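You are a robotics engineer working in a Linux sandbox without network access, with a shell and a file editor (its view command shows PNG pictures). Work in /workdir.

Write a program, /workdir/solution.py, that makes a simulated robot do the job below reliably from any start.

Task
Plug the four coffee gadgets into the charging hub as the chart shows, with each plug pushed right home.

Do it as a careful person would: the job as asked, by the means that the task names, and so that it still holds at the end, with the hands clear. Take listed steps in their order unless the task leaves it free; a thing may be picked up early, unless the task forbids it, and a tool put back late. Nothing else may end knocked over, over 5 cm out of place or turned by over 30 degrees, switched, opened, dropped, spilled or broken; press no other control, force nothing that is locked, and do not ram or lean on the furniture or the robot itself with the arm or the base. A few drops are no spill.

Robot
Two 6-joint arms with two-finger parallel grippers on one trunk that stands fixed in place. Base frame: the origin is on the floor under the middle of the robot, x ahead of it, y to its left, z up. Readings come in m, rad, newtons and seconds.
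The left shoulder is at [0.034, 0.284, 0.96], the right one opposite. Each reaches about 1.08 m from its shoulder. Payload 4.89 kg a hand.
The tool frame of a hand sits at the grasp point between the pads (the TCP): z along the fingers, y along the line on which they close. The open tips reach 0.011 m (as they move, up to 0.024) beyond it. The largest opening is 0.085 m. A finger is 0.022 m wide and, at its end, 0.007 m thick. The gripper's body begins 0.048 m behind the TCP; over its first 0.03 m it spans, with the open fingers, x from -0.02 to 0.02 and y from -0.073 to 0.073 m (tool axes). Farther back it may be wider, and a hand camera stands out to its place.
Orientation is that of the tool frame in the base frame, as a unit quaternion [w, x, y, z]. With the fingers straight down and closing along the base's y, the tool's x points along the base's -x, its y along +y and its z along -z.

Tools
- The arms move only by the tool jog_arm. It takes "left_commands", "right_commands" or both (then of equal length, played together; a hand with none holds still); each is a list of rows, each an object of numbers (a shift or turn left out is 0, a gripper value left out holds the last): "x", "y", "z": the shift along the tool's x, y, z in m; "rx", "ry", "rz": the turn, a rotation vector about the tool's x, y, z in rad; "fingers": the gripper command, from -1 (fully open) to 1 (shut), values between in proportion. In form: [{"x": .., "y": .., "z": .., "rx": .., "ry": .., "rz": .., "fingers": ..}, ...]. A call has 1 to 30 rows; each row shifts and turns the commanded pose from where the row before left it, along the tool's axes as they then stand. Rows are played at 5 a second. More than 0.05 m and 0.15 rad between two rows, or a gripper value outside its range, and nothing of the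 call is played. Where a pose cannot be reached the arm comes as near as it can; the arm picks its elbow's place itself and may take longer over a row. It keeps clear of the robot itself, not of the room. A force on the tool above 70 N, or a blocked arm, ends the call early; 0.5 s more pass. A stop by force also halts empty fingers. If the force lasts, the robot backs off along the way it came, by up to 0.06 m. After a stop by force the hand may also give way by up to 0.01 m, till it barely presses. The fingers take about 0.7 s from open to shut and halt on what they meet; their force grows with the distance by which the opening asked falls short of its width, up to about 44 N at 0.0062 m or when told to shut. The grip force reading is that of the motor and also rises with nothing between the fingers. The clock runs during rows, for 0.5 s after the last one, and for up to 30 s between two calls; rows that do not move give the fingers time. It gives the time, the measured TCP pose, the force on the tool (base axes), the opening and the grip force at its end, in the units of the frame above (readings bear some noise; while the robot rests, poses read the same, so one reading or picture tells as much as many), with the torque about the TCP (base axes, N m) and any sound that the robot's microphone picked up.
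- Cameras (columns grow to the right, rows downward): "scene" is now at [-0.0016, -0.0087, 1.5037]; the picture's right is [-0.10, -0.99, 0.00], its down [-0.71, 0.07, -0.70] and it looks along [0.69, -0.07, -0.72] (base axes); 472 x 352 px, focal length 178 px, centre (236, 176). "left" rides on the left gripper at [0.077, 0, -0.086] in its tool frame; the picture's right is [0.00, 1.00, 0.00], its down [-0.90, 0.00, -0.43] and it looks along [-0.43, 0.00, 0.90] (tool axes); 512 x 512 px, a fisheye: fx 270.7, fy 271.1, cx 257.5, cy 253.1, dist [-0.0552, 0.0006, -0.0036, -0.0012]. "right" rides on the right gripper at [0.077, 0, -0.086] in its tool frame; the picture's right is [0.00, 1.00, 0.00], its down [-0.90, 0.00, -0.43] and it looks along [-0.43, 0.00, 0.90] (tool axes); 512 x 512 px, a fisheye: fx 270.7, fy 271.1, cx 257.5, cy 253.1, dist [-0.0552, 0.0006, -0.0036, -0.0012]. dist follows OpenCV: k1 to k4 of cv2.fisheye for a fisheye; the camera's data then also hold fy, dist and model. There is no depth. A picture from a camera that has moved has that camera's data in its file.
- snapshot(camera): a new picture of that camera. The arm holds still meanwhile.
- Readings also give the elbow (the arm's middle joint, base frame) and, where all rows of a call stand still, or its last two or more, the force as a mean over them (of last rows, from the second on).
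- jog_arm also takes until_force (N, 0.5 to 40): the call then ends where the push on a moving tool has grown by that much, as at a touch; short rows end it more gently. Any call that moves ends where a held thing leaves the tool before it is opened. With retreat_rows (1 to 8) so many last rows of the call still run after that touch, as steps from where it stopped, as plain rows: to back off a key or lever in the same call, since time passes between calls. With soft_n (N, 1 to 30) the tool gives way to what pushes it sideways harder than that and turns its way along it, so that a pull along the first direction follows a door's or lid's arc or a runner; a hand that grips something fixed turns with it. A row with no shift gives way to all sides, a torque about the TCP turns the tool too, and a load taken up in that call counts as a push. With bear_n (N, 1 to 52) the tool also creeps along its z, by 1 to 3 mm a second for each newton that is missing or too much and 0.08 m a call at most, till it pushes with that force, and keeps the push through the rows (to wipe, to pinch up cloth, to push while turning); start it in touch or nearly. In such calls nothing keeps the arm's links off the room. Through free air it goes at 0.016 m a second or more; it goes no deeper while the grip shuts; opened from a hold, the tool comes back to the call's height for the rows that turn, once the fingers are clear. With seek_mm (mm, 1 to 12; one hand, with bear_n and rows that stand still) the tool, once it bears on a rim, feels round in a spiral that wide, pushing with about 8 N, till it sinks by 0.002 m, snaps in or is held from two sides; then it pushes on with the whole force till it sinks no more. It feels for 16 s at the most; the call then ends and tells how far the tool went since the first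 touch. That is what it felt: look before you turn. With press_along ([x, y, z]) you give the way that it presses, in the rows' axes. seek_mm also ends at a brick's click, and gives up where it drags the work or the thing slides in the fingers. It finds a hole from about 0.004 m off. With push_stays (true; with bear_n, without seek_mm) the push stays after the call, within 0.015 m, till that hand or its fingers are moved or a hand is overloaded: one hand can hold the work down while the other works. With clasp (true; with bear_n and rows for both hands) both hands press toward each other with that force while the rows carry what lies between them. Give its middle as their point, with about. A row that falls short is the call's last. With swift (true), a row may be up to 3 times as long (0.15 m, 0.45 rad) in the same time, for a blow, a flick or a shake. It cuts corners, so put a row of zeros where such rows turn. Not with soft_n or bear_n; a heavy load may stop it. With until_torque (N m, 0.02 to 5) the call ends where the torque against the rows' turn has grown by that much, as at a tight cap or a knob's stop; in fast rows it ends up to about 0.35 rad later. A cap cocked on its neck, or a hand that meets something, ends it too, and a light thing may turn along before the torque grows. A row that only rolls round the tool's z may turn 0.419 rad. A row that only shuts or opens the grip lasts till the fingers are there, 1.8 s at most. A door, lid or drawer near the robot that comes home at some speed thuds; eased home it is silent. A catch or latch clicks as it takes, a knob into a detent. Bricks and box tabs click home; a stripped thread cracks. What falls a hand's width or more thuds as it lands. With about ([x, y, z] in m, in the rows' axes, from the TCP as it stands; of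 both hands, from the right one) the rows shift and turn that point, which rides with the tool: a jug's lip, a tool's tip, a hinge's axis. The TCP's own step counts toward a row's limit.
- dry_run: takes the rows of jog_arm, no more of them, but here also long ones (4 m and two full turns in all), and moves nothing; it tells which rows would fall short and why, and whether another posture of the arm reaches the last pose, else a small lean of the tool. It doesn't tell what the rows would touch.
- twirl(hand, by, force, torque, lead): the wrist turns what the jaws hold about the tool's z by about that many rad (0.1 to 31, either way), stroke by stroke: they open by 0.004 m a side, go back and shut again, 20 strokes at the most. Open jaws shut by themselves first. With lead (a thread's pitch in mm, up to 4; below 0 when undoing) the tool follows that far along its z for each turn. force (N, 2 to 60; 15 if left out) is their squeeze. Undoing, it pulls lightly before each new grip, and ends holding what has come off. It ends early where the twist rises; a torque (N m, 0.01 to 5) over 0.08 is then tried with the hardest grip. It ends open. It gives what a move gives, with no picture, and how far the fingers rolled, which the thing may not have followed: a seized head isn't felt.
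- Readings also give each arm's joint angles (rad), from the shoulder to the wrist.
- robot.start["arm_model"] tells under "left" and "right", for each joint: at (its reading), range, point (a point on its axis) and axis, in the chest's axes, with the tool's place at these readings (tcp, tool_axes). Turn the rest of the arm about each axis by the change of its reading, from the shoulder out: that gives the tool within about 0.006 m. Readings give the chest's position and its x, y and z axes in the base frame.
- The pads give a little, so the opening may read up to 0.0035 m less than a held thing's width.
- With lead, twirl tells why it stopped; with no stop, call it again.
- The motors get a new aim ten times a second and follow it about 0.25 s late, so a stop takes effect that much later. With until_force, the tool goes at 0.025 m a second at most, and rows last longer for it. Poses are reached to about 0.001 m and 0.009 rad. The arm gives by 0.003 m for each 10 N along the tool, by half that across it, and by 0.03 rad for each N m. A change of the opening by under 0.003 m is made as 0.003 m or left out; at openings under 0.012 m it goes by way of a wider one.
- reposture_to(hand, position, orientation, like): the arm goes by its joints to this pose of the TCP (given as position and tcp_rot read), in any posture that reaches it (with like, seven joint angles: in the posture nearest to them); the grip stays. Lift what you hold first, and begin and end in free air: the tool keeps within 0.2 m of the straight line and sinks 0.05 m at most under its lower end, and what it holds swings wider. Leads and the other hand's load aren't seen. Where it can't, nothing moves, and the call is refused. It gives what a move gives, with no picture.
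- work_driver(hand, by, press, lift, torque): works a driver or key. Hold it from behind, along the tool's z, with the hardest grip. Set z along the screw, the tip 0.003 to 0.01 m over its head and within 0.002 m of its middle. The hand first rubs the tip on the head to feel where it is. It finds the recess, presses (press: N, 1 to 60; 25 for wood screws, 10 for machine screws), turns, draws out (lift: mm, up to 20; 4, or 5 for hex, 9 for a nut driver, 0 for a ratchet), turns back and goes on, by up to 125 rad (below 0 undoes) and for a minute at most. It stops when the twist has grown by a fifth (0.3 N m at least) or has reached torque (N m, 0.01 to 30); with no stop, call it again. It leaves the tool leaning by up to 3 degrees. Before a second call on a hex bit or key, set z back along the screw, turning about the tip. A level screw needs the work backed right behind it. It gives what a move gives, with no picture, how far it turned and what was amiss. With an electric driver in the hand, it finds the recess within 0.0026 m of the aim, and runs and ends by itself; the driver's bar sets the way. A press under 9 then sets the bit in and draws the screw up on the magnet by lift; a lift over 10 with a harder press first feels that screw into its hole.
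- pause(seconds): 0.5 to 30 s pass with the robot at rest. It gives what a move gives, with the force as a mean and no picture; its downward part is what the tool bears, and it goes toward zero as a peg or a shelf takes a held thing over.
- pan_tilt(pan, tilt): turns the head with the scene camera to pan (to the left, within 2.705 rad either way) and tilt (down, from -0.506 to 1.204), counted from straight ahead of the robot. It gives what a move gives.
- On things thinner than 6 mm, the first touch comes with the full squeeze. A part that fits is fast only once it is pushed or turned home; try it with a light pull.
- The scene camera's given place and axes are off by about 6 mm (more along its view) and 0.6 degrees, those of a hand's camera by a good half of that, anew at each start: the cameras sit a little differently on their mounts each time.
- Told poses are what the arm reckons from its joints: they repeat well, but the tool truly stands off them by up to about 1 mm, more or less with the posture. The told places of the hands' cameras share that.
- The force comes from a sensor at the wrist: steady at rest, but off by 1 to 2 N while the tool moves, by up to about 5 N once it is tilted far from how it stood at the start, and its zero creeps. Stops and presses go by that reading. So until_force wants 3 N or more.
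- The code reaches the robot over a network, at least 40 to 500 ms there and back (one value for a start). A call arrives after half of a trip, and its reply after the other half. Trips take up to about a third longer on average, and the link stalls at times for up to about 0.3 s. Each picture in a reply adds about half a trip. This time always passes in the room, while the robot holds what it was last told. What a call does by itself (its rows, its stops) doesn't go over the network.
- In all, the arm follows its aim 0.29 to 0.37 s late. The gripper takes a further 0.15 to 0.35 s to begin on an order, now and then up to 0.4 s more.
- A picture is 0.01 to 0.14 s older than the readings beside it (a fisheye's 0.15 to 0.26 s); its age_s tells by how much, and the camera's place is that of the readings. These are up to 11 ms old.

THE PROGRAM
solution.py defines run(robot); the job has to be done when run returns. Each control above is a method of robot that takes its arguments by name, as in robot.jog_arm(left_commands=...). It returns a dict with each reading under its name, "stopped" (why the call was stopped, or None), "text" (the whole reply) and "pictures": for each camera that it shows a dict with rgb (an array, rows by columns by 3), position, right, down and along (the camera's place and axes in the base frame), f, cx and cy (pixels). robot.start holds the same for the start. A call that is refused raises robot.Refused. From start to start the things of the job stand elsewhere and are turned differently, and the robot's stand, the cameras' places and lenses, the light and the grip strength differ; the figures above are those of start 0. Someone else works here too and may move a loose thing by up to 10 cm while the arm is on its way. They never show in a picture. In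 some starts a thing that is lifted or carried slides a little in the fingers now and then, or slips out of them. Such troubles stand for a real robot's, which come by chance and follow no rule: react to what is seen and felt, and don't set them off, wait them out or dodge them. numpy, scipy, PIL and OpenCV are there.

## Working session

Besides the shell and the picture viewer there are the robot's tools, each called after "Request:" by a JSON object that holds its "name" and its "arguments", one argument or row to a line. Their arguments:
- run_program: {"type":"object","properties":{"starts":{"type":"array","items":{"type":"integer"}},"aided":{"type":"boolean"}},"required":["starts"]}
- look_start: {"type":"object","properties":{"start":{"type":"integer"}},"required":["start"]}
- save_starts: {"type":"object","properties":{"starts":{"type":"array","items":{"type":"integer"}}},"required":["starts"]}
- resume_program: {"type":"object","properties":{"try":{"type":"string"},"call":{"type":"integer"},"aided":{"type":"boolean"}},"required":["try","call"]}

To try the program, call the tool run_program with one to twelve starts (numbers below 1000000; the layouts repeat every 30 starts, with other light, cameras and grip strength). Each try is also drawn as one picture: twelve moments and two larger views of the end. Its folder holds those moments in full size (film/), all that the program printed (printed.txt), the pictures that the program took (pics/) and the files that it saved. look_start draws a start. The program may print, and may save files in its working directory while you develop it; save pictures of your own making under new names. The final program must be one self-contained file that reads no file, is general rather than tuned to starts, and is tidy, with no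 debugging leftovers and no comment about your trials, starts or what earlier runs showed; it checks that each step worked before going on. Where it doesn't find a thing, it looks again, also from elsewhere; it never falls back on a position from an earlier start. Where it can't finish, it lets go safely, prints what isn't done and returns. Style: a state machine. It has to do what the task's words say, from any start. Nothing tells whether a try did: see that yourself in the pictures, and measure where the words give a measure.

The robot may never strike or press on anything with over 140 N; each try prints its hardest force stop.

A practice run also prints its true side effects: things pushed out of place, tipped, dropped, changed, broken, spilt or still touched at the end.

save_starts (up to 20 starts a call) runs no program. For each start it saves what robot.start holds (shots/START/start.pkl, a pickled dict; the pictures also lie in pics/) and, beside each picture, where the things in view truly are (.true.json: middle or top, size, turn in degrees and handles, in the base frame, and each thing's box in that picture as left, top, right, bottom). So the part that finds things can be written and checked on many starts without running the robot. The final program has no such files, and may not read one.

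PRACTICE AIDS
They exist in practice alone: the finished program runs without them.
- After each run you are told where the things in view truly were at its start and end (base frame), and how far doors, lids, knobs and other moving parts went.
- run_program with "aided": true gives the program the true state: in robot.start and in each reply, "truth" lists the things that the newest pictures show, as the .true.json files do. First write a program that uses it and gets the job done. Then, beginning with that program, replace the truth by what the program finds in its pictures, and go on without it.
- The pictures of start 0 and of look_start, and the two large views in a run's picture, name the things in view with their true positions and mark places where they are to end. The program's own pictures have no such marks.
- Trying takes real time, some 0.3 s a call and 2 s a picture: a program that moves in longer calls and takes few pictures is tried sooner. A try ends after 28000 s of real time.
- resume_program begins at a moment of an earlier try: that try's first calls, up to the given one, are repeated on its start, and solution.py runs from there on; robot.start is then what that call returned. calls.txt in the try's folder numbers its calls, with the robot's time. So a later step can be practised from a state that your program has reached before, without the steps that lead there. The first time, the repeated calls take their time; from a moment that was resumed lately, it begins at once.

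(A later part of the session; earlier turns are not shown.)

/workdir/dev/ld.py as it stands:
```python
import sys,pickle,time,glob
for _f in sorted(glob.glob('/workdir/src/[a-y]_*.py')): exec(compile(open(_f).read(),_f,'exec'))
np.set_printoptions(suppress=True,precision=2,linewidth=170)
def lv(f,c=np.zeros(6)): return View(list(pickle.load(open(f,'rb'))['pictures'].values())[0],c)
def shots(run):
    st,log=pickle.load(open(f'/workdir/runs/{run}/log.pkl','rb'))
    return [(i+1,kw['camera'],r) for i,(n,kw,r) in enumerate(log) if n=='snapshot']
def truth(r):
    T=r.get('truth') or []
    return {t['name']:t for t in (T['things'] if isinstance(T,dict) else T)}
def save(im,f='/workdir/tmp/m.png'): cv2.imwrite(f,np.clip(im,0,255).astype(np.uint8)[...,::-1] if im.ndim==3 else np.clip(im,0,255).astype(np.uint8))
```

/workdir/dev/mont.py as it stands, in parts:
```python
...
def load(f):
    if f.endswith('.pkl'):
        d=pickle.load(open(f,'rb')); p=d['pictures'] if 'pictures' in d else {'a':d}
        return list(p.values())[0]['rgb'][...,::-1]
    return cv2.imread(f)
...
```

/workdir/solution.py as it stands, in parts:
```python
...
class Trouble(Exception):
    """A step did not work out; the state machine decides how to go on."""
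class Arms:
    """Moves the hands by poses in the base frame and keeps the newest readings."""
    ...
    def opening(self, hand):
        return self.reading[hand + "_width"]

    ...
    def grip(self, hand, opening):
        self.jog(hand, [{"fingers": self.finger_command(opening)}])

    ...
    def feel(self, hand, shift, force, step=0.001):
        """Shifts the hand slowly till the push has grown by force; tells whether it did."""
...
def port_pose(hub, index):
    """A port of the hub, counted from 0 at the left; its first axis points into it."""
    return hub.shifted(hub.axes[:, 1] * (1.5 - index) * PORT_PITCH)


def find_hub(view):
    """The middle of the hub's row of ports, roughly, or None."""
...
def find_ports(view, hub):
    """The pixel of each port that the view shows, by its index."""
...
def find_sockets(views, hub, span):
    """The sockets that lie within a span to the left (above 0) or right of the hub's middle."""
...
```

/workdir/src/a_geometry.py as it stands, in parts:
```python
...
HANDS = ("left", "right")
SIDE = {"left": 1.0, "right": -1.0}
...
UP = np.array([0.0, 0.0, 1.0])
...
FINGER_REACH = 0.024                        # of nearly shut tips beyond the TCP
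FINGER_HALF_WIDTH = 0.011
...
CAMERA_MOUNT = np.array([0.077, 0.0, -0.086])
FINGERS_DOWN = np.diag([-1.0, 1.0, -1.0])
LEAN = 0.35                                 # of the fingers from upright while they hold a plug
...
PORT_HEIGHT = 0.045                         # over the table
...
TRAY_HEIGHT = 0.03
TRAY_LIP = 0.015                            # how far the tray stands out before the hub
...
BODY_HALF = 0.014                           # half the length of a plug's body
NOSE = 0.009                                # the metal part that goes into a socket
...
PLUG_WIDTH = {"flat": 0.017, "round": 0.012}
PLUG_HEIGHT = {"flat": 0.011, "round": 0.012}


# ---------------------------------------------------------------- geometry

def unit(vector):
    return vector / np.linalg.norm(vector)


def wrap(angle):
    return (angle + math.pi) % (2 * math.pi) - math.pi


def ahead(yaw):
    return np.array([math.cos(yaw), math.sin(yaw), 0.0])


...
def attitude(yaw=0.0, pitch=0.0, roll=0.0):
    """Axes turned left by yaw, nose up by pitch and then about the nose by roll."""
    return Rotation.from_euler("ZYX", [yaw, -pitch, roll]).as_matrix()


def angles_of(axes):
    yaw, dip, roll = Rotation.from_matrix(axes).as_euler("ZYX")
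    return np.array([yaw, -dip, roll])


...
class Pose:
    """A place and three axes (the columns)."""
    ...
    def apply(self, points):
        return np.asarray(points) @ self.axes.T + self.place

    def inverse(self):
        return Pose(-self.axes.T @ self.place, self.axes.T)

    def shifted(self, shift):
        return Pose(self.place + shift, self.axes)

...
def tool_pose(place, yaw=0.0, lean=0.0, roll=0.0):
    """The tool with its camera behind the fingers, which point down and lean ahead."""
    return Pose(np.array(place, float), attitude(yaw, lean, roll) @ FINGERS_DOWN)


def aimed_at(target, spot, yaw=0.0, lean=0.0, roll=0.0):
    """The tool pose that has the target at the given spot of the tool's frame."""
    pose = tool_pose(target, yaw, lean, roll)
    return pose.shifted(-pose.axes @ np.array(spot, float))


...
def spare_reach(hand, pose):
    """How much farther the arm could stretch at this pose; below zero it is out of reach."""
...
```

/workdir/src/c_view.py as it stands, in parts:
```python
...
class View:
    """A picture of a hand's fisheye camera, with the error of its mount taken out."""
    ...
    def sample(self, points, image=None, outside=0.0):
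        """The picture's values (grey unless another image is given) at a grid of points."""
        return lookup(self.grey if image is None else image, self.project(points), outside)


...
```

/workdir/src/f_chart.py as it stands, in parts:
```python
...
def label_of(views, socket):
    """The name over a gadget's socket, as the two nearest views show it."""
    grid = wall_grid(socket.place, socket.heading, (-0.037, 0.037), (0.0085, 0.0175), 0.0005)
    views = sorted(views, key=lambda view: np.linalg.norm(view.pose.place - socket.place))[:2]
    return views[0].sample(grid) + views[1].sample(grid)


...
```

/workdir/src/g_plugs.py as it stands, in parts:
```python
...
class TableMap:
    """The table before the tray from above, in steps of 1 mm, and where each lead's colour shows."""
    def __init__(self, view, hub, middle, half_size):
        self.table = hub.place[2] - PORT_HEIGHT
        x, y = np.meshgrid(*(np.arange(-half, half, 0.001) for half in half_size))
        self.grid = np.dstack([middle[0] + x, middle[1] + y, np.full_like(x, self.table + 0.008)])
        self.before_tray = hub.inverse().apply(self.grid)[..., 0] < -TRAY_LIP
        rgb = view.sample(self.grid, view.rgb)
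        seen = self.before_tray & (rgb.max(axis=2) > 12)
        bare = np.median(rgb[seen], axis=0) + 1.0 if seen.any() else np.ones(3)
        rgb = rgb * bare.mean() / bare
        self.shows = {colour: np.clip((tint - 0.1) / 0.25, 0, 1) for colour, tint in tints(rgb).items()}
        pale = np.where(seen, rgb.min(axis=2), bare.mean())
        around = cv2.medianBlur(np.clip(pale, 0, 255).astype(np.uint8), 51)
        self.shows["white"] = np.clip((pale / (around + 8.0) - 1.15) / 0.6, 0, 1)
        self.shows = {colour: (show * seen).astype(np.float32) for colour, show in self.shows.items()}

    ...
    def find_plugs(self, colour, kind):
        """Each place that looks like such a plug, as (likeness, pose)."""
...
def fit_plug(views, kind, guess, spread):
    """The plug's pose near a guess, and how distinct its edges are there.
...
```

View /workdir/tmp/m.png

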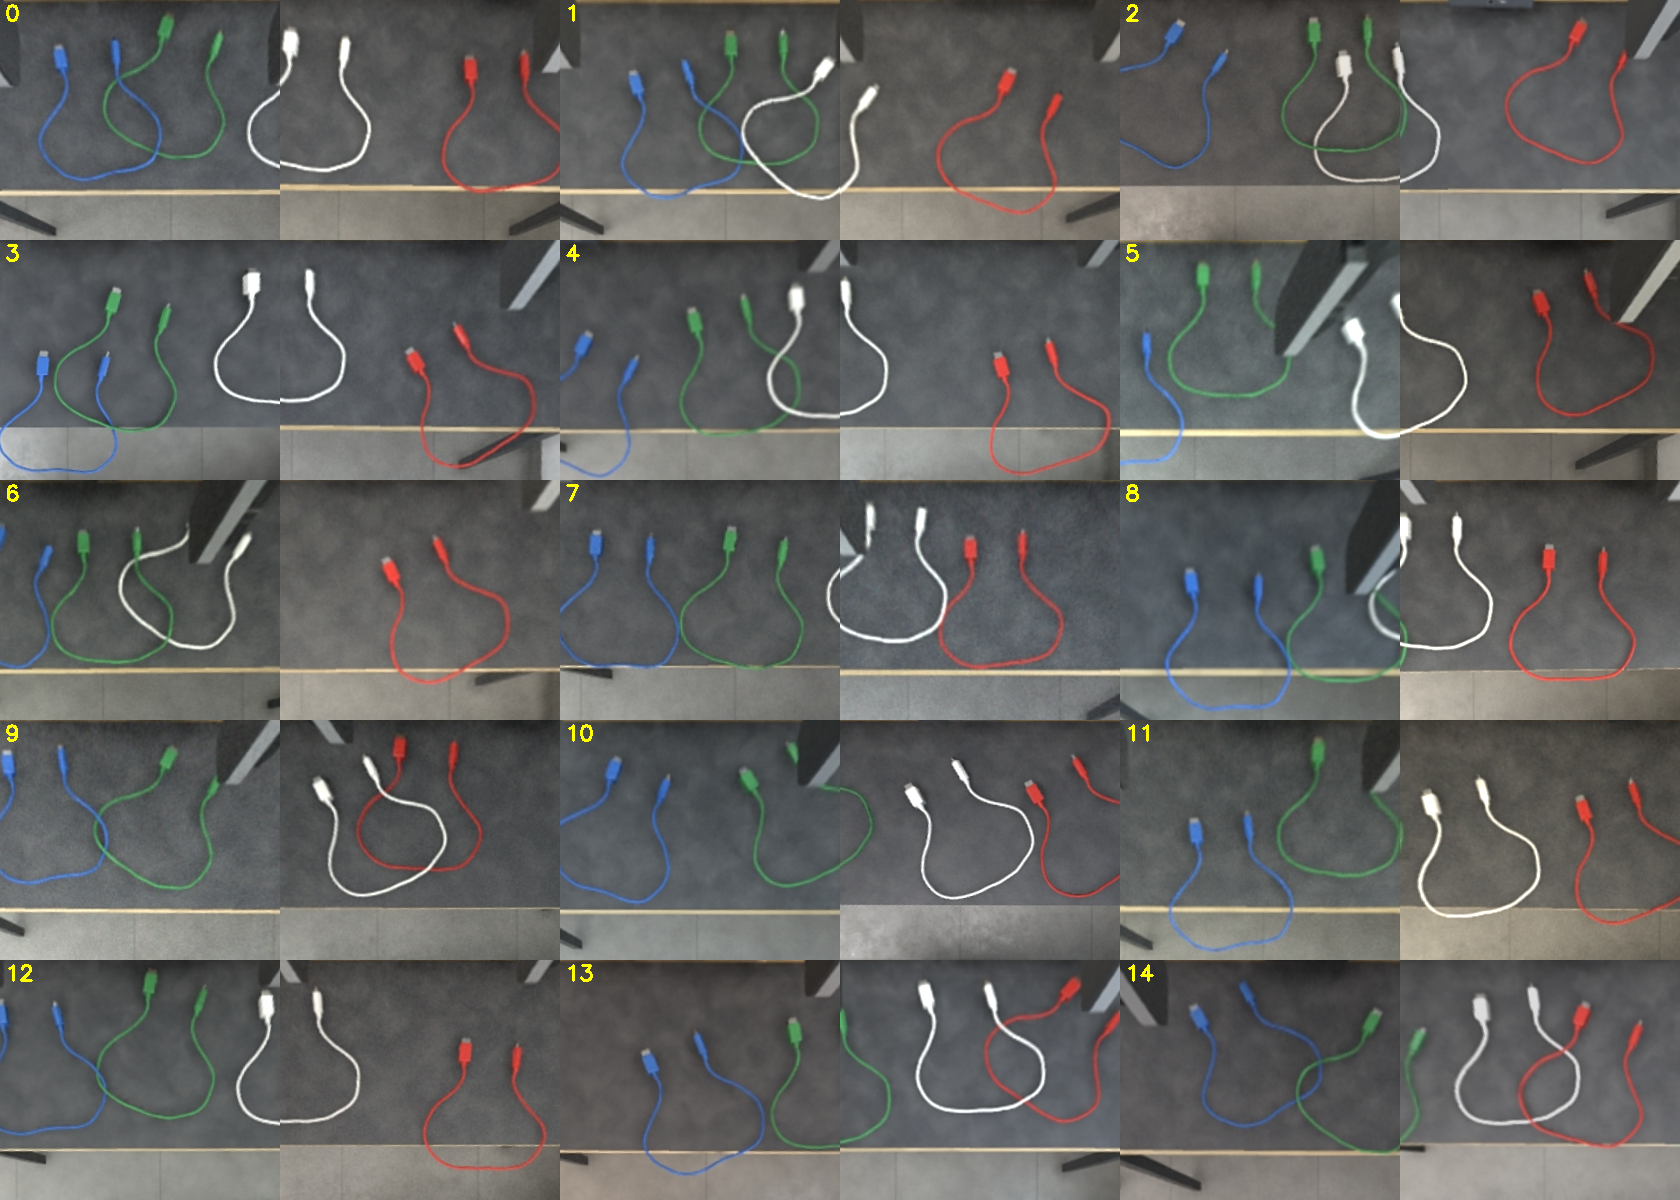

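```bash
cd /workdir && cat > src/h_grasp.py <<'E'


# ---------------------------------------------------------------- grasps

def grasp_pose(plug, table, lean=LEAN):
    """The tool with its finger tips on the table, on both sides of the plug's body."""
    pose = tool_pose(plug.place, plug.heading, lean)
    tips = FINGER_REACH * pose.axes[:, 2]
    pose.place[:2] -= tips[:2] + 0.001 * ahead(plug.heading)[:2]
    pose.place[2] = table - tips[2] + FINGER_HALF_WIDTH * abs(math.sin(lean)) + 0.0005
    return pose


def gripper_outline():
    """Points on the outside of the nearly shut gripper, its camera and the wrist."""
    levels = [(0.024, 0.011, 0.022), (-0.012, 0.014, 0.026), (-0.025, 0.02, 0.045), (-0.07, 0.02, 0.067),
              (-0.095, 0.04, 0.042), (-0.16, 0.042, 0.042), (-0.25, 0.045, 0.045)]
    points = [(x * across, y * along, z) for z, across, along in levels for x in (-1, 1) for y in (-1, 1)]
    return np.vstack([points, CAMERA_MOUNT + 0.025 * np.array(list(itertools.product((-1, 1), repeat=3)))])


def room_before_tray(pose, hub, sockets):
    """The gap between the gripper and the tray, the hub and the gadgets."""
    points = hub.inverse().apply(pose.apply(gripper_outline()))
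    front = np.where(points[:, 2] < TRAY_HEIGHT - PORT_HEIGHT + 0.003, -TRAY_LIP, 0.0)
    for socket in sockets:
        socket = hub.inverse() @ socket
        aside = points[:, 1] - socket.place[1]
        face = socket.place[0] - np.clip(aside, -0.065, 0.065) * math.tan(socket.heading)
        front = np.where(np.abs(aside) < 0.09, np.minimum(front, face), front)
    return float((front - points[:, 0]).min())
E
cat > src/z_job.py <<'E'


# ---------------------------------------------------------------- the job

@dataclass
class Gadget:
    hand: str                   # the one on its side of the hub
    socket: Pose
    label: np.ndarray


@dataclass
class Plug:
    colour: str
    kind: str
    port: int
    gadget: Gadget
    lies: Pose = None           # on the table, as last seen
    home: bool = False
    tries: int = 0

    def __str__(self):
        return f"the {self.kind} {self.colour} plug"


class Job:
    """The state machine: each state is a method that returns the next one."""

    def __init__(self, robot):
        self.arms = Arms(robot)
        self.hand = "right"     # the one at work; the other is parked
        self.parked = set()
        self.hubs = {}          # as each arm reckons it
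        self.gadgets = []
        self.plugs = []
        self.maps = {}
        self.plug = None        # the one being handled
        self.held = None        # its pose in the tool's frame

    # ---- helpers

    @property
    def hub(self):
        return self.hubs[self.hand]

    @property
    def table(self):
        return self.hub.place[2] - PORT_HEIGHT

    def move(self, *goals, **options):
        self.parked.discard(self.hand)
        self.arms.move(self.hand, *goals, **options)

    def look(self):
        return self.arms.look(self.hand)

    def park(self, hand):
        if hand not in self.parked:
            self.arms.move(hand, tool_pose([0.55, 0.42 * SIDE[hand], 1.02], 0.0, 0.3))
            self.parked.add(hand)

    def use(self, hand):
        self.park(HANDS[1 - HANDS.index(hand)])
        self.hand = hand

    def socket_of(self, plug, hand):
        return port_pose(self.hubs[hand], plug.port) if plug.kind == "flat" else plug.gadget.socket

    def sweep(self):
        """The gadgets on the working hand's side."""
        side, views = SIDE[self.hand], []
        for distance in (0.13, 0.22, 0.31, 0.40):
            target = self.hub.apply([0.0, side * distance, 0.0])
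            self.move(aimed_at(target, (0.02, 0.0, 0.11), self.hub.heading, 0.8), opening=0.05)
            views.append(self.look())
        return [Gadget(self.hand, socket, label_of(views, socket))
                for socket in find_sockets(views, self.hub, (0.12 * side, 0.47 * side))]

    def push_to_rail(self, socket):
        """Slides a gadget back with two finger tips till something holds it."""
        forward = self.hub.axes[:, 0]
        place = np.r_[socket.place[:2], self.hub.place[2] + 0.002] - 0.015 * forward
        start = aimed_at(place, (-FINGER_HALF_WIDTH, 0.0, 0.021), self.hub.heading, 0.5)
        over = start.shifted(0.05 * UP - 0.02 * forward)
        self.move(over, start)
        self.arms.feel(self.hand, forward * ((self.hub.place - place) @ forward + 0.012), 20, 0.002)
        self.move(self.arms.aim[self.hand].shifted(-0.02 * forward), over)

    def view_from_above(self, x, y, height):
        """A view of the table from as near above the place as is safe and in reach."""
        pose = tool_pose([min(x + CAMERA_MOUNT[0], self.hub.place[0] - 0.09), y, self.table + height])
        while spare_reach(self.hand, pose) < 0.02:
            pose = pose.shifted([-0.01, 0.005 * SIDE[self.hand], 0.0])
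        self.move(pose)
        return self.look()

    def sight(self, table_map, plug, near, within):
        """The plug's pose in the map, if it lies within so far of a place."""
        found = [(likeness, pose) for likeness, pose in table_map.find_plugs(plug.colour, plug.kind)
                 if likeness > 0.7 and np.linalg.norm((pose.place - near)[:2]) < within]
        if not found:
            raise Trouble(f"{plug} is not where it was")
        return max(found, key=lambda pair: pair[0])[1]

    def tool_before(self, socket, gap, lift=0.0):
        """The tool pose that has the held plug's tip this far before a socket."""
        plug = socket.shifted(-(BODY_HALF + NOSE + gap) * socket.axes[:, 0] + lift * UP)
        return plug @ self.held.inverse()

    def depth_in(self, socket):
        tip = (self.arms.pose(self.hand) @ self.held).apply([BODY_HALF + NOSE, 0.0, 0.0])
        return (tip - socket.place) @ socket.axes[:, 0]

    def check_hold(self):
        if abs(self.arms.opening(self.hand) - PLUG_WIDTH[self.plug.kind]) > 0.0025:
            raise Trouble(f"{self.plug} is not in the fingers")

    def lower_fingers(self, grasp):
        """Lowers the open fingers till they are just clear of the table or of a cable on it."""
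        self.move(grasp.shifted(0.016 * UP), step=0.02)
        if self.arms.feel(self.hand, -0.0185 * UP, 4):
            if self.arms.pose(self.hand).place[2] > grasp.place[2] + 0.006:
                raise Trouble("something is under the fingers")
            self.move(self.arms.aim[self.hand].shifted(0.0012 * UP))

    # ---- states

    def calibrate(self):
        for hand in HANDS:
            self.use(hand)
            self.move(tool_pose([0.62, 0.04 * SIDE[hand], 0.98], 0.0, 0.5))
            hub, sightings = find_hub(self.look()), []
            for spot, yaw, lean, roll in CALIBRATION_VIEWS:
                self.move(aimed_at(hub.place, spot, yaw, lean, roll))
                view = self.look()
                sightings.append((view, find_ports(view, hub)))
            self.arms.correction[hand], self.hubs[hand], error = calibrate(sightings, hub)
            for gadget in sorted(self.sweep(), key=lambda g: -abs(g.socket.place[1] - hub.place[1])):
                self.push_to_rail(gadget.socket)
            self.gadgets += self.sweep()
        return self.read_chart

    def read_chart(self):
        approach = tool_pose(self.hub.apply([-0.115, 0.0, 0.25]), 0.0, 0.9)
        self.move(approach, tool_pose(self.hub.apply([0.015, 0.0, 0.25]), 0.0, 1.25))
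        rows = read_chart(self.look(), self.hub, [gadget.label for gadget in self.gadgets])
        self.move(approach)
        self.plugs = [Plug(colour, kind, port, self.gadgets[index])
                      for port, (colour, index) in enumerate(rows) for kind in ("flat", "round")]
        return self.survey

    def survey(self):
        for hand in sorted(HANDS, key=lambda hand: hand != self.hand):
            self.use(hand)
            view = self.view_from_above(1.0, self.hub.place[1] + 0.2 * SIDE[hand], 0.225)
            self.maps[hand] = TableMap(view, self.hub, view.pose.place, (0.18, 0.36))
        for plug in self.plugs:
            if not plug.home:
                found = [pair for table_map in self.maps.values()
                         for pair in table_map.find_plugs(plug.colour, plug.kind)
                         if pair[0] > 0.7 and abs(pair[1].place[1] - table_map.view.pose.place[1]) < 0.3]
                plug.lies = max(found, key=lambda pair: pair[0])[1] if found else None
        return self.choose

    def pick(self):
        plug = self.plug
        plug.tries += 1
        above = self.view_from_above(*plug.lies.place[:2], 0.16)
        plug.lies = self.sight(TableMap(above, self.hub, plug.lies.place, (0.12, 0.12)), plug, plug.lies.place, 0.03)
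        hover = grasp_pose(plug.lies, self.table).shifted(0.065 * UP)
        self.move(hover.shifted(0.04 * UP), hover, opening=PLUG_WIDTH[plug.kind] + 0.01)
        near = self.look()
        self.sight(TableMap(near, self.hub, plug.lies.place, (0.06, 0.06)), plug, plug.lies.place, 0.015)
        plug.lies, _ = fit_plug([above, near], plug.kind, plug.lies, ON_TABLE_SPREAD)
        self.lower_fingers(grasp_pose(plug.lies, self.table))
        self.arms.grip(self.hand, 0.0)
        self.check_hold()
        tool = self.arms.pose(self.hand)
        place = tool.inverse().apply(plug.lies.place) * [1, 0, 1]
        pitch = angles_of(plug.lies.axes)[1]
        self.held = Pose(place, tool.axes.T @ attitude(angles_of(tool.axes @ FINGERS_DOWN)[0], pitch))
        self.look()
        return self.carry

    def carry(self):
        socket = self.socket_of(self.plug, self.hand)
        lifted = self.arms.aim[self.hand].shifted(0.07 * UP)
        before = self.tool_before(socket, 0.045, 0.035)
        clear = lifted.shifted([min(before.place[0] - lifted.place[0], 0.0), 0.0, 0.0])
        self.move(lifted, clear, before, self.tool_before(socket, 0.04, 0.008), step=0.02, turn=0.08)
        return self.line_up

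    def line_up(self):
        socket = self.socket_of(self.plug, self.hand)
        for margin, gap in ((0.008, 0.014), (0.003, 0.003)):
            self.check_hold()
            view, tool = self.look(), self.arms.pose(self.hand)
            self.held = tool.inverse() @ fit_plug([view], self.plug.kind, tool @ self.held, IN_HAND_SPREAD)[0]
            place = (find_port if self.plug.kind == "flat" else find_socket)(view, socket, margin)
            if place is None:
                raise Trouble(f"the socket for {self.plug} is not where it was")
            socket = Pose(place, socket.axes)
            self.move(self.tool_before(socket, gap), step=0.01)
        self.socket = socket
        return self.push_home

    def push_home(self):
        socket = self.socket
        forward = socket.axes[:, 0]
        self.arms.heard = ""
        for left, up in SEARCH_STEPS:
            if left or up:
                self.move(self.arms.aim[self.hand].shifted(-(self.depth_in(socket) + 0.003) * forward))
                self.move(self.tool_before(socket.shifted(socket.axes @ [0.0, left, up]), 0.003))
            self.arms.feel(self.hand, 0.012 * forward, 10)
            if self.depth_in(socket) > 0.003:
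                break
        else:
            raise Trouble(f"{self.plug} does not enter its socket")
        self.arms.feel(self.hand, 0.029 * forward, 22)
        if "snap" not in self.arms.heard:
            self.arms.feel(self.hand, 0.029 * forward, 32)
        self.plug.home = "snap" in self.arms.heard
        return self.let_go

    def let_go(self):
        self.arms.grip(self.hand, PLUG_WIDTH[self.plug.kind] + 0.012)
        self.held = None
        pose = self.arms.aim[self.hand]
        self.move(pose.shifted(0.03 * UP - 0.03 * pose.axes[:, 2]), pose.shifted([-0.06, 0.0, 0.1]), step=0.02)
        return self.survey

    def put_down(self):
        lifted = self.arms.aim[self.hand].shifted(0.07 * UP)
        goal = self.spot @ self.held.inverse()
        self.move(lifted, goal.shifted(0.07 * UP), goal.shifted(0.012 * UP), step=0.02, turn=0.08)
        self.arms.feel(self.hand, -0.014 * UP, 4)
        return self.let_go
E
python3 - <<'E'
s=open('/workdir/src/a_geometry.py').read()
s=s.replace('''PLUG_HEIGHT = {"flat": 0.011, "round": 0.012}
''','''PLUG_HEIGHT = {"flat": 0.011, "round": 0.012}

# Where the hub is to be in the tool's frame, and the tool's yaw, lean and roll.
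CALIBRATION_VIEWS = (((0.0, 0.0, 0.14), -0.5, 0.3, 0.0), ((0.0, 0.0, 0.13), 0.0, 0.5, 0.4),
                     ((0.0, 0.0, 0.14), 0.5, 0.4, 0.0), ((0.0, 0.0, 0.13), 0.0, 0.5, -0.4),
                     ((0.03, 0.0, 0.13), 0.0, 0.9, 0.0), ((0.01, 0.0, 0.065), 0.0, 0.8, 0.0),
                     ((-0.015, 0.0, 0.11), 0.0, 0.2, 0.0))
# How far a plug may be off its first guess, along and about its own axes.
ON_TABLE_SPREAD = np.array([0.002, 0.002, 0.0015, 0.08, 0.05, 0.08])
IN_HAND_SPREAD = np.array([0.0006, 0.0007, 0.0015, 0.02, 0.04, 0.01])
# Where to try for a socket, to the left of and above the place at which it is seen.
SEARCH_STEPS = 0.0013 * np.array([(0, 0), (0, 1), (0, -1), (1, 0), (-1, 0), (0, 2), (0, -2),
                                  (1, 1), (-1, -1), (-1, 1), (1, -1)])
''')
open('/workdir/src/a_geometry.py','w').write(s)
s=open('/workdir/src/g_plugs.py').read()
s=s.replace("        self.table = hub.place[2] - PORT_HEIGHT\n","        self.view = view\n        self.table = hub.place[2] - PORT_HEIGHT\n")
open('/workdir/src/g_plugs.py','w').write(s)
E
cat > dev/exp1.py <<'E'

ORDERS = {
 0: ['round white','>flat white','flat green','round green','flat white','round blue','flat blue','round red','flat red'],
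 1: ['>flat white','round white','flat green','round green','flat white','flat blue','round blue','flat red','round red'],
}
def run(robot):
    t0 = _time.time()
    robot = _Rec(robot); job = Job(robot)
    np.set_printoptions(suppress=True, precision=1, linewidth=160)
    todo = list(ORDERS[ORDER]); mode = {}
    def choose():
        if not todo: return None
        name = todo.pop(0); mode['aside'] = name[0] == '>'; k, c = name.strip('>').split()
        p = job.plug = next(p for p in job.plugs if (p.kind, p.colour) == (k, c))
        if p.lies is None: print('not seen', p); return choose
        hands = HANDS if k == 'flat' else [p.gadget.hand]
        if mode['aside']: hands = ['left']
        sp = lambda h: min(spare_reach(h, grasp_pose(p.lies, job.table)), 0.3 if mode['aside'] else spare_reach(h, tool_pose(job.socket_of(p, h).place + [-0.023, 0, 0.021], 0, LEAN)))
        h = max(hands, key=sp); room = room_before_tray(grasp_pose(p.lies, job.table), job.hub, [g.socket for g in job.gadgets])
        print(robot.n, name, h, p.lies.place[:2] * 1e3, round(math.degrees(p.lies.heading)), 'spare %.3f room %.3f' % (sp(h), room))
        if sp(h) < 0.003 or room < 0: return choose
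        job.use(h)
        job.spot = Pose(np.array([0.74, job.hub.place[1] + 0.29, job.table + 0.006]), attitude(0))
        return job.pick
    job.choose = choose
    state = job.calibrate
    try:
        while state:
            name = state.__name__; robot.mark(name, job)
            try:
                if name == 'carry' and mode['aside']: state = job.put_down; continue
                state = state()
                if name == 'push_home': print('   home', job.plug.home, 'depth %.1f' % (job.depth_in(job.socket) * 1e3), 'calls', robot.n - robot.marks[-1][0])
            except Trouble as t:
                print('   TROUBLE', robot.n, name, t); state = job.let_go
                if job.held is not None and name != 'carry':
                    job.move(job.arms.aim[job.hand].shifted([-0.03, 0, 0])); job.spot = job.plug.lies; state = job.put_down
        for h in HANDS: job.park(h)
    finally:
        robot.save(job); print('real', round(_time.time() - t0), robot.n, robot.pics, 'sim', job.arms.reading['time'])
E
cat > dev/hook.py <<'E'


# ---- development hook
import pickle as _pickle, time as _time
def _pp(p): return None if p is None else (p.place.copy(), p.axes.copy())
class _Rec:
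    def __init__(s, robot):
        s._r = robot; s.start = robot.start; s.Refused = robot.Refused; s.n = 0; s.log = []; s.pics = 0; s.marks = []
    def __getattr__(s, name):
        f = getattr(s._r, name)
        def call(**kw):
            r = f(**kw); s.n += 1; s.pics += name == 'snapshot'
            s.log.append((name, kw, {k: v for k, v in r.items() if k != 'text'}))
            return r
        return call
    def mark(s, name, job):
        p = job.plug
        s.marks.append((s.n, name, dict(hand=job.hand, plug=p and (p.kind, p.colour), lies=p and _pp(p.lies), held=_pp(job.held), socket=_pp(getattr(job, 'socket', None)),
                                        gadgets=[_pp(g.socket) for g in job.gadgets])))
    def save(s, job):
        _pickle.dump((dict(s.start), s.log), open('log.pkl', 'wb'))
        _pickle.dump(({h: (job.arms.correction[h], job.hubs[h].place, job.hubs[h].heading) for h in job.hubs}, s.marks), open('cal.pkl', 'wb'))
E
(cat src/[a-z]_*.py dev/hook.py dev/exp1.py; echo "ORDER = 0") > solution.py; python3 -c "import solution"
```

```text
(no output)
```

Request:
{"name": "run_program", "arguments": {
  "starts": [1,3,4,10],
  "aided": true
}}

```text
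start 1: the program ran to its end; ended at 574 s after 270 calls; force stops 0; side effects: none; picture: runs/013_start1/film.png
truly, at the start (base frame, m): white lead middle [0.644, 0.059, 0.744]; flat white plug middle [0.761, 0.023, 0.746], turned -127.0 degrees; round white plug middle [0.714, -0.041, 0.746], turned -126.0 degrees; blue lead middle [0.636, 0.238, 0.743]; flat blue plug middle [0.737, 0.308, 0.745], turned -74.0 degrees; round blue plug middle [0.757, 0.23, 0.747], turned -73.0 degrees; red lead middle [0.614, -0.234, 0.741]; flat red plug middle [0.736, -0.248, 0.745], turned -116.0 degrees; round red plug middle [0.701, -0.32, 0.746], turned -116.0 degrees; green lead middle [0.681, 0.121, 0.743]; flat green plug middle [0.796, 0.164, 0.745], turned -88.0 degrees; round green plug middle [0.798, 0.085, 0.746], turned -89.0 degrees; bean grinder middle [0.902, -0.351, 0.861], turned -86.0 degrees; mug warmer middle [0.9, -0.208, 0.787], turned -96.0 degrees
truly, at the end (base frame, m): white lead middle [0.735, 0.19, 0.755]; flat white plug middle [0.743, 0.051, 0.757], turned -136.0 degrees; round white plug middle [0.852, 0.341, 0.783], turned -89.0 degrees; blue lead middle [0.742, -0.138, 0.746]; flat blue plug middle [0.736, 0.057, 0.745], turned 7.0 degrees; round blue plug middle [0.83, -0.118, 0.746], turned -34.0 degrees; red lead middle [0.693, -0.213, 0.749]; flat red plug middle [0.735, -0.249, 0.745], turned -120.0 degrees; round red plug middle [0.847, -0.204, 0.782], turned -94.0 degrees; green lead middle [0.794, -0.217, 0.762]; flat green plug middle [0.851, -0.067, 0.785], turned -89.0 degrees; round green plug middle [0.852, -0.35, 0.783], turned -90.0 degrees; bean grinder middle [0.923, -0.35, 0.861], turned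 -90.0 degrees; milk frother middle [0.923, 0.341, 0.885], turned -90.0 degrees
86 round white left [711.  -40.7] -36 spare 0.219 room 0.118
   home True depth 15.0 calls 6
112 >flat white left [758.7  52.6] -48 spare 0.222 room 0.064
130 flat green left [795.2 164.2] 0 spare 0.070 room 0.043
   home True depth 9.8 calls 2
154 round green right [783.1  72.2] 18 spare 0.136 room 0.049
   home True depth 28.7 calls 2
178 flat white left [742.6  42.3] -30 spare 0.139 room 0.088
   TROUBLE 223 push_home the flat white plug does not enter its socket
233 round blue left [ 828.2 -116.1] 54 spare -0.014 room -0.017
233 flat blue right [ 828.1 -115.7] 54 spare 0.096 room -0.017
233 round red right [ 700.8 -319.9] -30 spare 0.203 room 0.118
   home False depth 26.9 calls 3
257 flat red right [ 738.5 -253.5] -36 spare 0.118 room 0.083
   TROUBLE 262 pick the flat red plug is not where it was
real 846 270 79 sim 573.4

start 3: the program crashed; ended at 48 s after 31 calls; force stops 0; side effects: none; picture: runs/013_start3/film.png
truly, at the start (base frame, m): white lead middle [0.679, 0.003, 0.742]; flat white plug middle [0.794, 0.044, 0.745], turned -89.0 degrees; round white plug middle [0.795, -0.036, 0.746], turned -89.0 degrees; blue lead middle [0.559, 0.328, 0.725]; flat blue plug middle [0.671, 0.355, 0.746], turned -96.0 degrees; round blue plug middle [0.67, 0.264, 0.746], turned -105.0 degrees; red lead middle [0.597, -0.29, 0.74]; flat red plug middle [0.676, -0.197, 0.745], turned -59.0 degrees; round red plug middle [0.717, -0.265, 0.746], turned -59.0 degrees; green lead middle [0.643, 0.244, 0.743]; flat green plug middle [0.765, 0.251, 0.745], turned -107.0 degrees; round green plug middle [0.742, 0.174, 0.746], turned -107.0 degrees; coffee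 scale middle [0.912, 0.314, 0.788], turned -85.0 degrees; milk frother middle [0.922, 0.45, 0.885], turned -90.0 degrees; bean grinder middle [0.896, -0.255, 0.86], turned -92.0 degrees
truly, at the end (base frame, m): white lead middle [0.679, 0.003, 0.742]; flat white plug middle [0.794, 0.044, 0.745], turned -89.0 degrees; round white plug middle [0.795, -0.036, 0.746], turned -89.0 degrees; blue lead middle [0.559, 0.328, 0.725]; flat blue plug middle [0.671, 0.355, 0.746], turned -96.0 degrees; round blue plug middle [0.67, 0.264, 0.746], turned -105.0 degrees; red lead middle [0.597, -0.29, 0.74]; flat red plug middle [0.676, -0.197, 0.745], turned -59.0 degrees; round red plug middle [0.717, -0.265, 0.746], turned -59.0 degrees; green lead middle [0.643, 0.244, 0.743]; flat green plug middle [0.765, 0.251, 0.745], turned -107.0 degrees; round green plug middle [0.742, 0.174, 0.746], turned -107.0 degrees; coffee scale middle [0.923, 0.314, 0.788], turned -90.0 degrees; milk frother middle [0.923, 0.45, 0.885], turned -90.0 degrees; charging chart middle [1.134, 0.124, 0.873], turned -87.0 degrees; mug warmer middle [0.917, -0.089, 0.787], turned -95.0 degrees
   TROUBLE 31 calibrate the left hand's move was stopped in row 2 (left hand): the held thing left the tool; the commanded pose is now the measured one
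real 59 31 12 sim 47.8
Traceback (most recent call last):
  File "solution.py", line 953, in run
    state = state()
  File "solution.py", line 888, in let_go
    self.arms.grip(self.hand, PLUG_WIDTH[self.plug.kind] + 0.012)
                                         ^^^^^^^^^^^^^^
AttributeError: 'NoneType' object has no attribute 'kind'

start 4: the program ran to its end; ended at 497 s after 274 calls; force stops 0; side effects: none; picture: runs/013_start4/film.png
truly, at the start (base frame, m): white lead middle [0.662, 0.021, 0.744]; flat white plug middle [0.774, 0.071, 0.745], turned -84.0 degrees; round white plug middle [0.78, -0.009, 0.746], turned -86.0 degrees; blue lead middle [0.585, 0.406, 0.738]; flat blue plug middle [0.705, 0.389, 0.745], turned -117.0 degrees; round blue plug middle [0.67, 0.318, 0.746], turned -117.0 degrees; red lead middle [0.573, -0.312, 0.733]; flat red plug middle [0.67, -0.24, 0.746], turned -74.0 degrees; round red plug middle [0.693, -0.315, 0.746], turned -73.0 degrees; green lead middle [0.637, 0.154, 0.742]; flat green plug middle [0.739, 0.222, 0.745], turned -75.0 degrees; round green plug middle [0.759, 0.145, 0.746], turned -75.0 degrees; bean grinder middle [0.921, -0.282, 0.861], turned -89.0 degrees; mug warmer middle [0.911, -0.149, 0.787], turned -88.0 degrees
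truly, at the end (base frame, m): white lead middle [0.662, 0.069, 0.744]; flat white plug middle [0.761, 0.114, 0.746], turned -93.0 degrees; round white plug middle [0.78, -0.009, 0.746], turned -102.0 degrees; blue lead middle [0.769, 0.17, 0.764]; flat blue plug middle [0.851, 0.072, 0.785], turned -90.0 degrees; round blue plug middle [0.852, 0.25, 0.783], turned -90.0 degrees; red lead middle [0.736, -0.065, 0.759]; flat red plug middle [0.851, 0.028, 0.785], turned -90.0 degrees; round red plug middle [0.852, -0.15, 0.783], turned -90.0 degrees; green lead middle [0.711, 0.077, 0.755]; flat green plug middle [0.851, -0.016, 0.785], turned -90.0 degrees; round green plug middle [0.76, 0.142, 0.746], turned -70.0 degrees; milk frother middle [0.9, 0.406, 0.884], turned -90.0 degrees; bean grinder middle [0.923, -0.282, 0.861], turned -90.0 degrees
86 round white left [782.3  -8.5] 6 spare 0.156 room 0.055
   TROUBLE 98 line_up the socket for the round white plug is not where it was
108 >flat white left [745.1 127.8] 0 spare 0.264 room 0.096
   TROUBLE 115 pick something is under the fingers
122 flat green left [736.5 222.4] 18 spare 0.099 room 0.098
   home True depth 9.3 calls 11
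154 round green right [755.6 146.7] 18 spare 0.111 room 0.079
   TROUBLE 160 pick something is under the fingers
167 flat white left [756.4 117.3] 0 spare 0.161 room 0.083
   TROUBLE 173 pick something is under the fingers
180 round blue left [667.1 318.6] -30 spare 0.203 room 0.154
   home True depth 9.5 calls 2
204 flat blue left [713.2 390.1] 36 spare 0.142 room 0.104
   home True depth 9.0 calls 2
227 round red right [ 694.4 -314.4] 12 spare 0.171 room 0.143
   home True depth 13.4 calls 2
250 flat red right [ 697.4 -204.2] 24 spare 0.090 room 0.134
   home True depth 13.7 calls 2
real 665 274 89 sim 497.4

start 10: the program ran to its end; ended at 682 s after 323 calls; force stops 0; side effects: none; picture: runs/013_start10/film.png
truly, at the start (base frame, m): white lead middle [0.667, -0.196, 0.742]; flat white plug middle [0.746, -0.103, 0.745], turned -60.0 degrees; round white plug middle [0.787, -0.172, 0.746], turned -60.0 degrees; blue lead middle [0.664, 0.353, 0.742]; flat blue plug middle [0.786, 0.35, 0.745], turned -111.0 degrees; round blue plug middle [0.758, 0.275, 0.746], turned -111.0 degrees; red lead middle [0.672, -0.38, 0.742]; flat red plug middle [0.751, -0.287, 0.745], turned -60.0 degrees; round red plug middle [0.792, -0.355, 0.746], turned -60.0 degrees; green lead middle [0.692, 0.054, 0.742]; flat green plug middle [0.77, 0.147, 0.745], turned -59.0 degrees; round green plug middle [0.811, 0.079, 0.746], turned -59.0 degrees; bean grinder middle [0.919, -0.344, 0.861], turned -90.0 degrees; mug warmer middle [0.904, -0.178, 0.787], turned -90.0 degrees
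truly, at the end (base frame, m): white lead middle [0.708, 0.075, 0.75]; flat white plug middle [0.851, 0.066, 0.786], turned -90.0 degrees; round white plug middle [0.753, 0.012, 0.746], turned -103.0 degrees; blue lead middle [0.76, 0.086, 0.766]; flat blue plug middle [0.851, 0.022, 0.784], turned -90.0 degrees; round blue plug middle [0.852, 0.205, 0.783], turned -90.0 degrees; red lead middle [0.737, -0.106, 0.757]; flat red plug middle [0.851, -0.022, 0.784], turned -90.0 degrees; round red plug middle [0.852, -0.178, 0.783], turned -90.0 degrees; green lead middle [0.796, -0.244, 0.764]; flat green plug middle [0.851, -0.066, 0.785], turned -90.0 degrees; round green plug middle [0.852, -0.344, 0.782], turned -91.0 degrees; bean grinder middle [0.923, -0.344, 0.861], turned -90.0 degrees; milk frother middle [0.923, 0.358, 0.885], turned -90.0 degrees
86 round white left [ 786.6 -172.1] 30 spare 0.017 room 0.045
   TROUBLE 99 line_up the socket for the round white plug is not where it was
110 >flat white left [721.5  25.8] 48 spare 0.170 room 0.102
128 flat green left [775.1 154.5] -18 spare 0.069 room 0.059
   home True depth 11.2 calls 2
151 round green right [831.6  92.5] -12 spare 0.060 room 0.004
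   home True depth 11.6 calls 2
174 flat white left [740.7 292.2] 12 spare 0.138 room 0.096
   home True depth 13.2 calls 18
213 round blue left [758.7 269.8] -24 spare 0.189 room 0.074
   home True depth 10.6 calls 5
239 flat blue left [788.7 344.9] 6 spare 0.117 room 0.050
   home True depth 10.4 calls 8
269 round red right [ 788.6 -358.6] 24 spare 0.183 room 0.041
   home True depth 15.1 calls 2
292 flat red right [ 747.4 -283.3] 12 spare 0.119 room 0.089
   home True depth 10.7 calls 8
real 970 323 96 sim 681.3
```

```bash
cd /workdir && cat >> dev/ld.py <<'E'
class Run:
    def __init__(s,run):
        s.start,s.log=pickle.load(open(f'/workdir/runs/{run}/log.pkl','rb')); s.cal,s.marks=pickle.load(open(f'/workdir/runs/{run}/cal.pkl','rb'))
        s.hub={h:Pose(c[1],attitude(c[2])) for h,c in s.cal.items()}
        s.spans=[(m[0],(s.marks[i+1][0] if i+1<len(s.marks) else len(s.log)),m[1],m[2],(s.marks[i+1][2] if i+1<len(s.marks) else m[2])) for i,m in enumerate(s.marks)]
    def view(s,i):
        h=s.log[i][1]['camera']; v=View(s.log[i][2]['pictures'][h],s.cal[h][0] if h in s.cal else np.zeros(6)); v.hand=h; v.i=i; v.truth=truth(s.log[i][2]); return v
    def views(s,a,b): return [s.view(i) for i in range(a,b) if s.log[i][0]=='snapshot']
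    def tool(s,i,h):
        while s.log[i][0]=='snapshot': i-=1
        r=s.log[i][2]; w,x,y,z=r[h+'_tcp_rot']; return Pose(np.array(r[h+'_position']),Rotation.from_quat([x,y,z,w]).as_matrix())
def P(t): return None if t is None else Pose(*t)
def label(im,t):
    im=np.ascontiguousarray(im,np.float32); cv2.putText(im,str(t),(4,14),0,.45,(255,255,0),1); return im
def sheet(ims,cols):
    ims=list(ims)
    while len(ims)%cols: ims.append(0*ims[0])
    save(np.vstack([np.hstack(ims[i:i+cols]) for i in range(0,len(ims),cols)]))
E
cat > dev/surveys.py <<'E'
exec(open('/workdir/dev/ld.py').read())
ims=[]
for run in sys.argv[1:]:
    R=Run(run); hy=R.hub['left'].place[1]; last=''
    x,y=np.meshgrid(np.arange(0.91,0.52,-0.002),np.arange(0.5,-0.5,-0.002),indexing='ij'); g=np.dstack([x,y+hy,0*x+0.748])
    for a,b,name,m,m2 in R.spans:
        if name=='survey':
            V={v.hand:v for v in R.views(a,b)}
            if len(V)<2: continue
            im=np.where((y>0)[...,None],V['left'].sample(g,V['left'].rgb),V['right'].sample(g,V['right'].rgb))
            ims.append(label(im*min(2,85/np.median(im)),f"{run[4:]} {a} after {m['plug']}"))
sheet(ims,3)
E
python3 dev/surveys.py 013_start1 013_start10
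```

```text
(no output)
```

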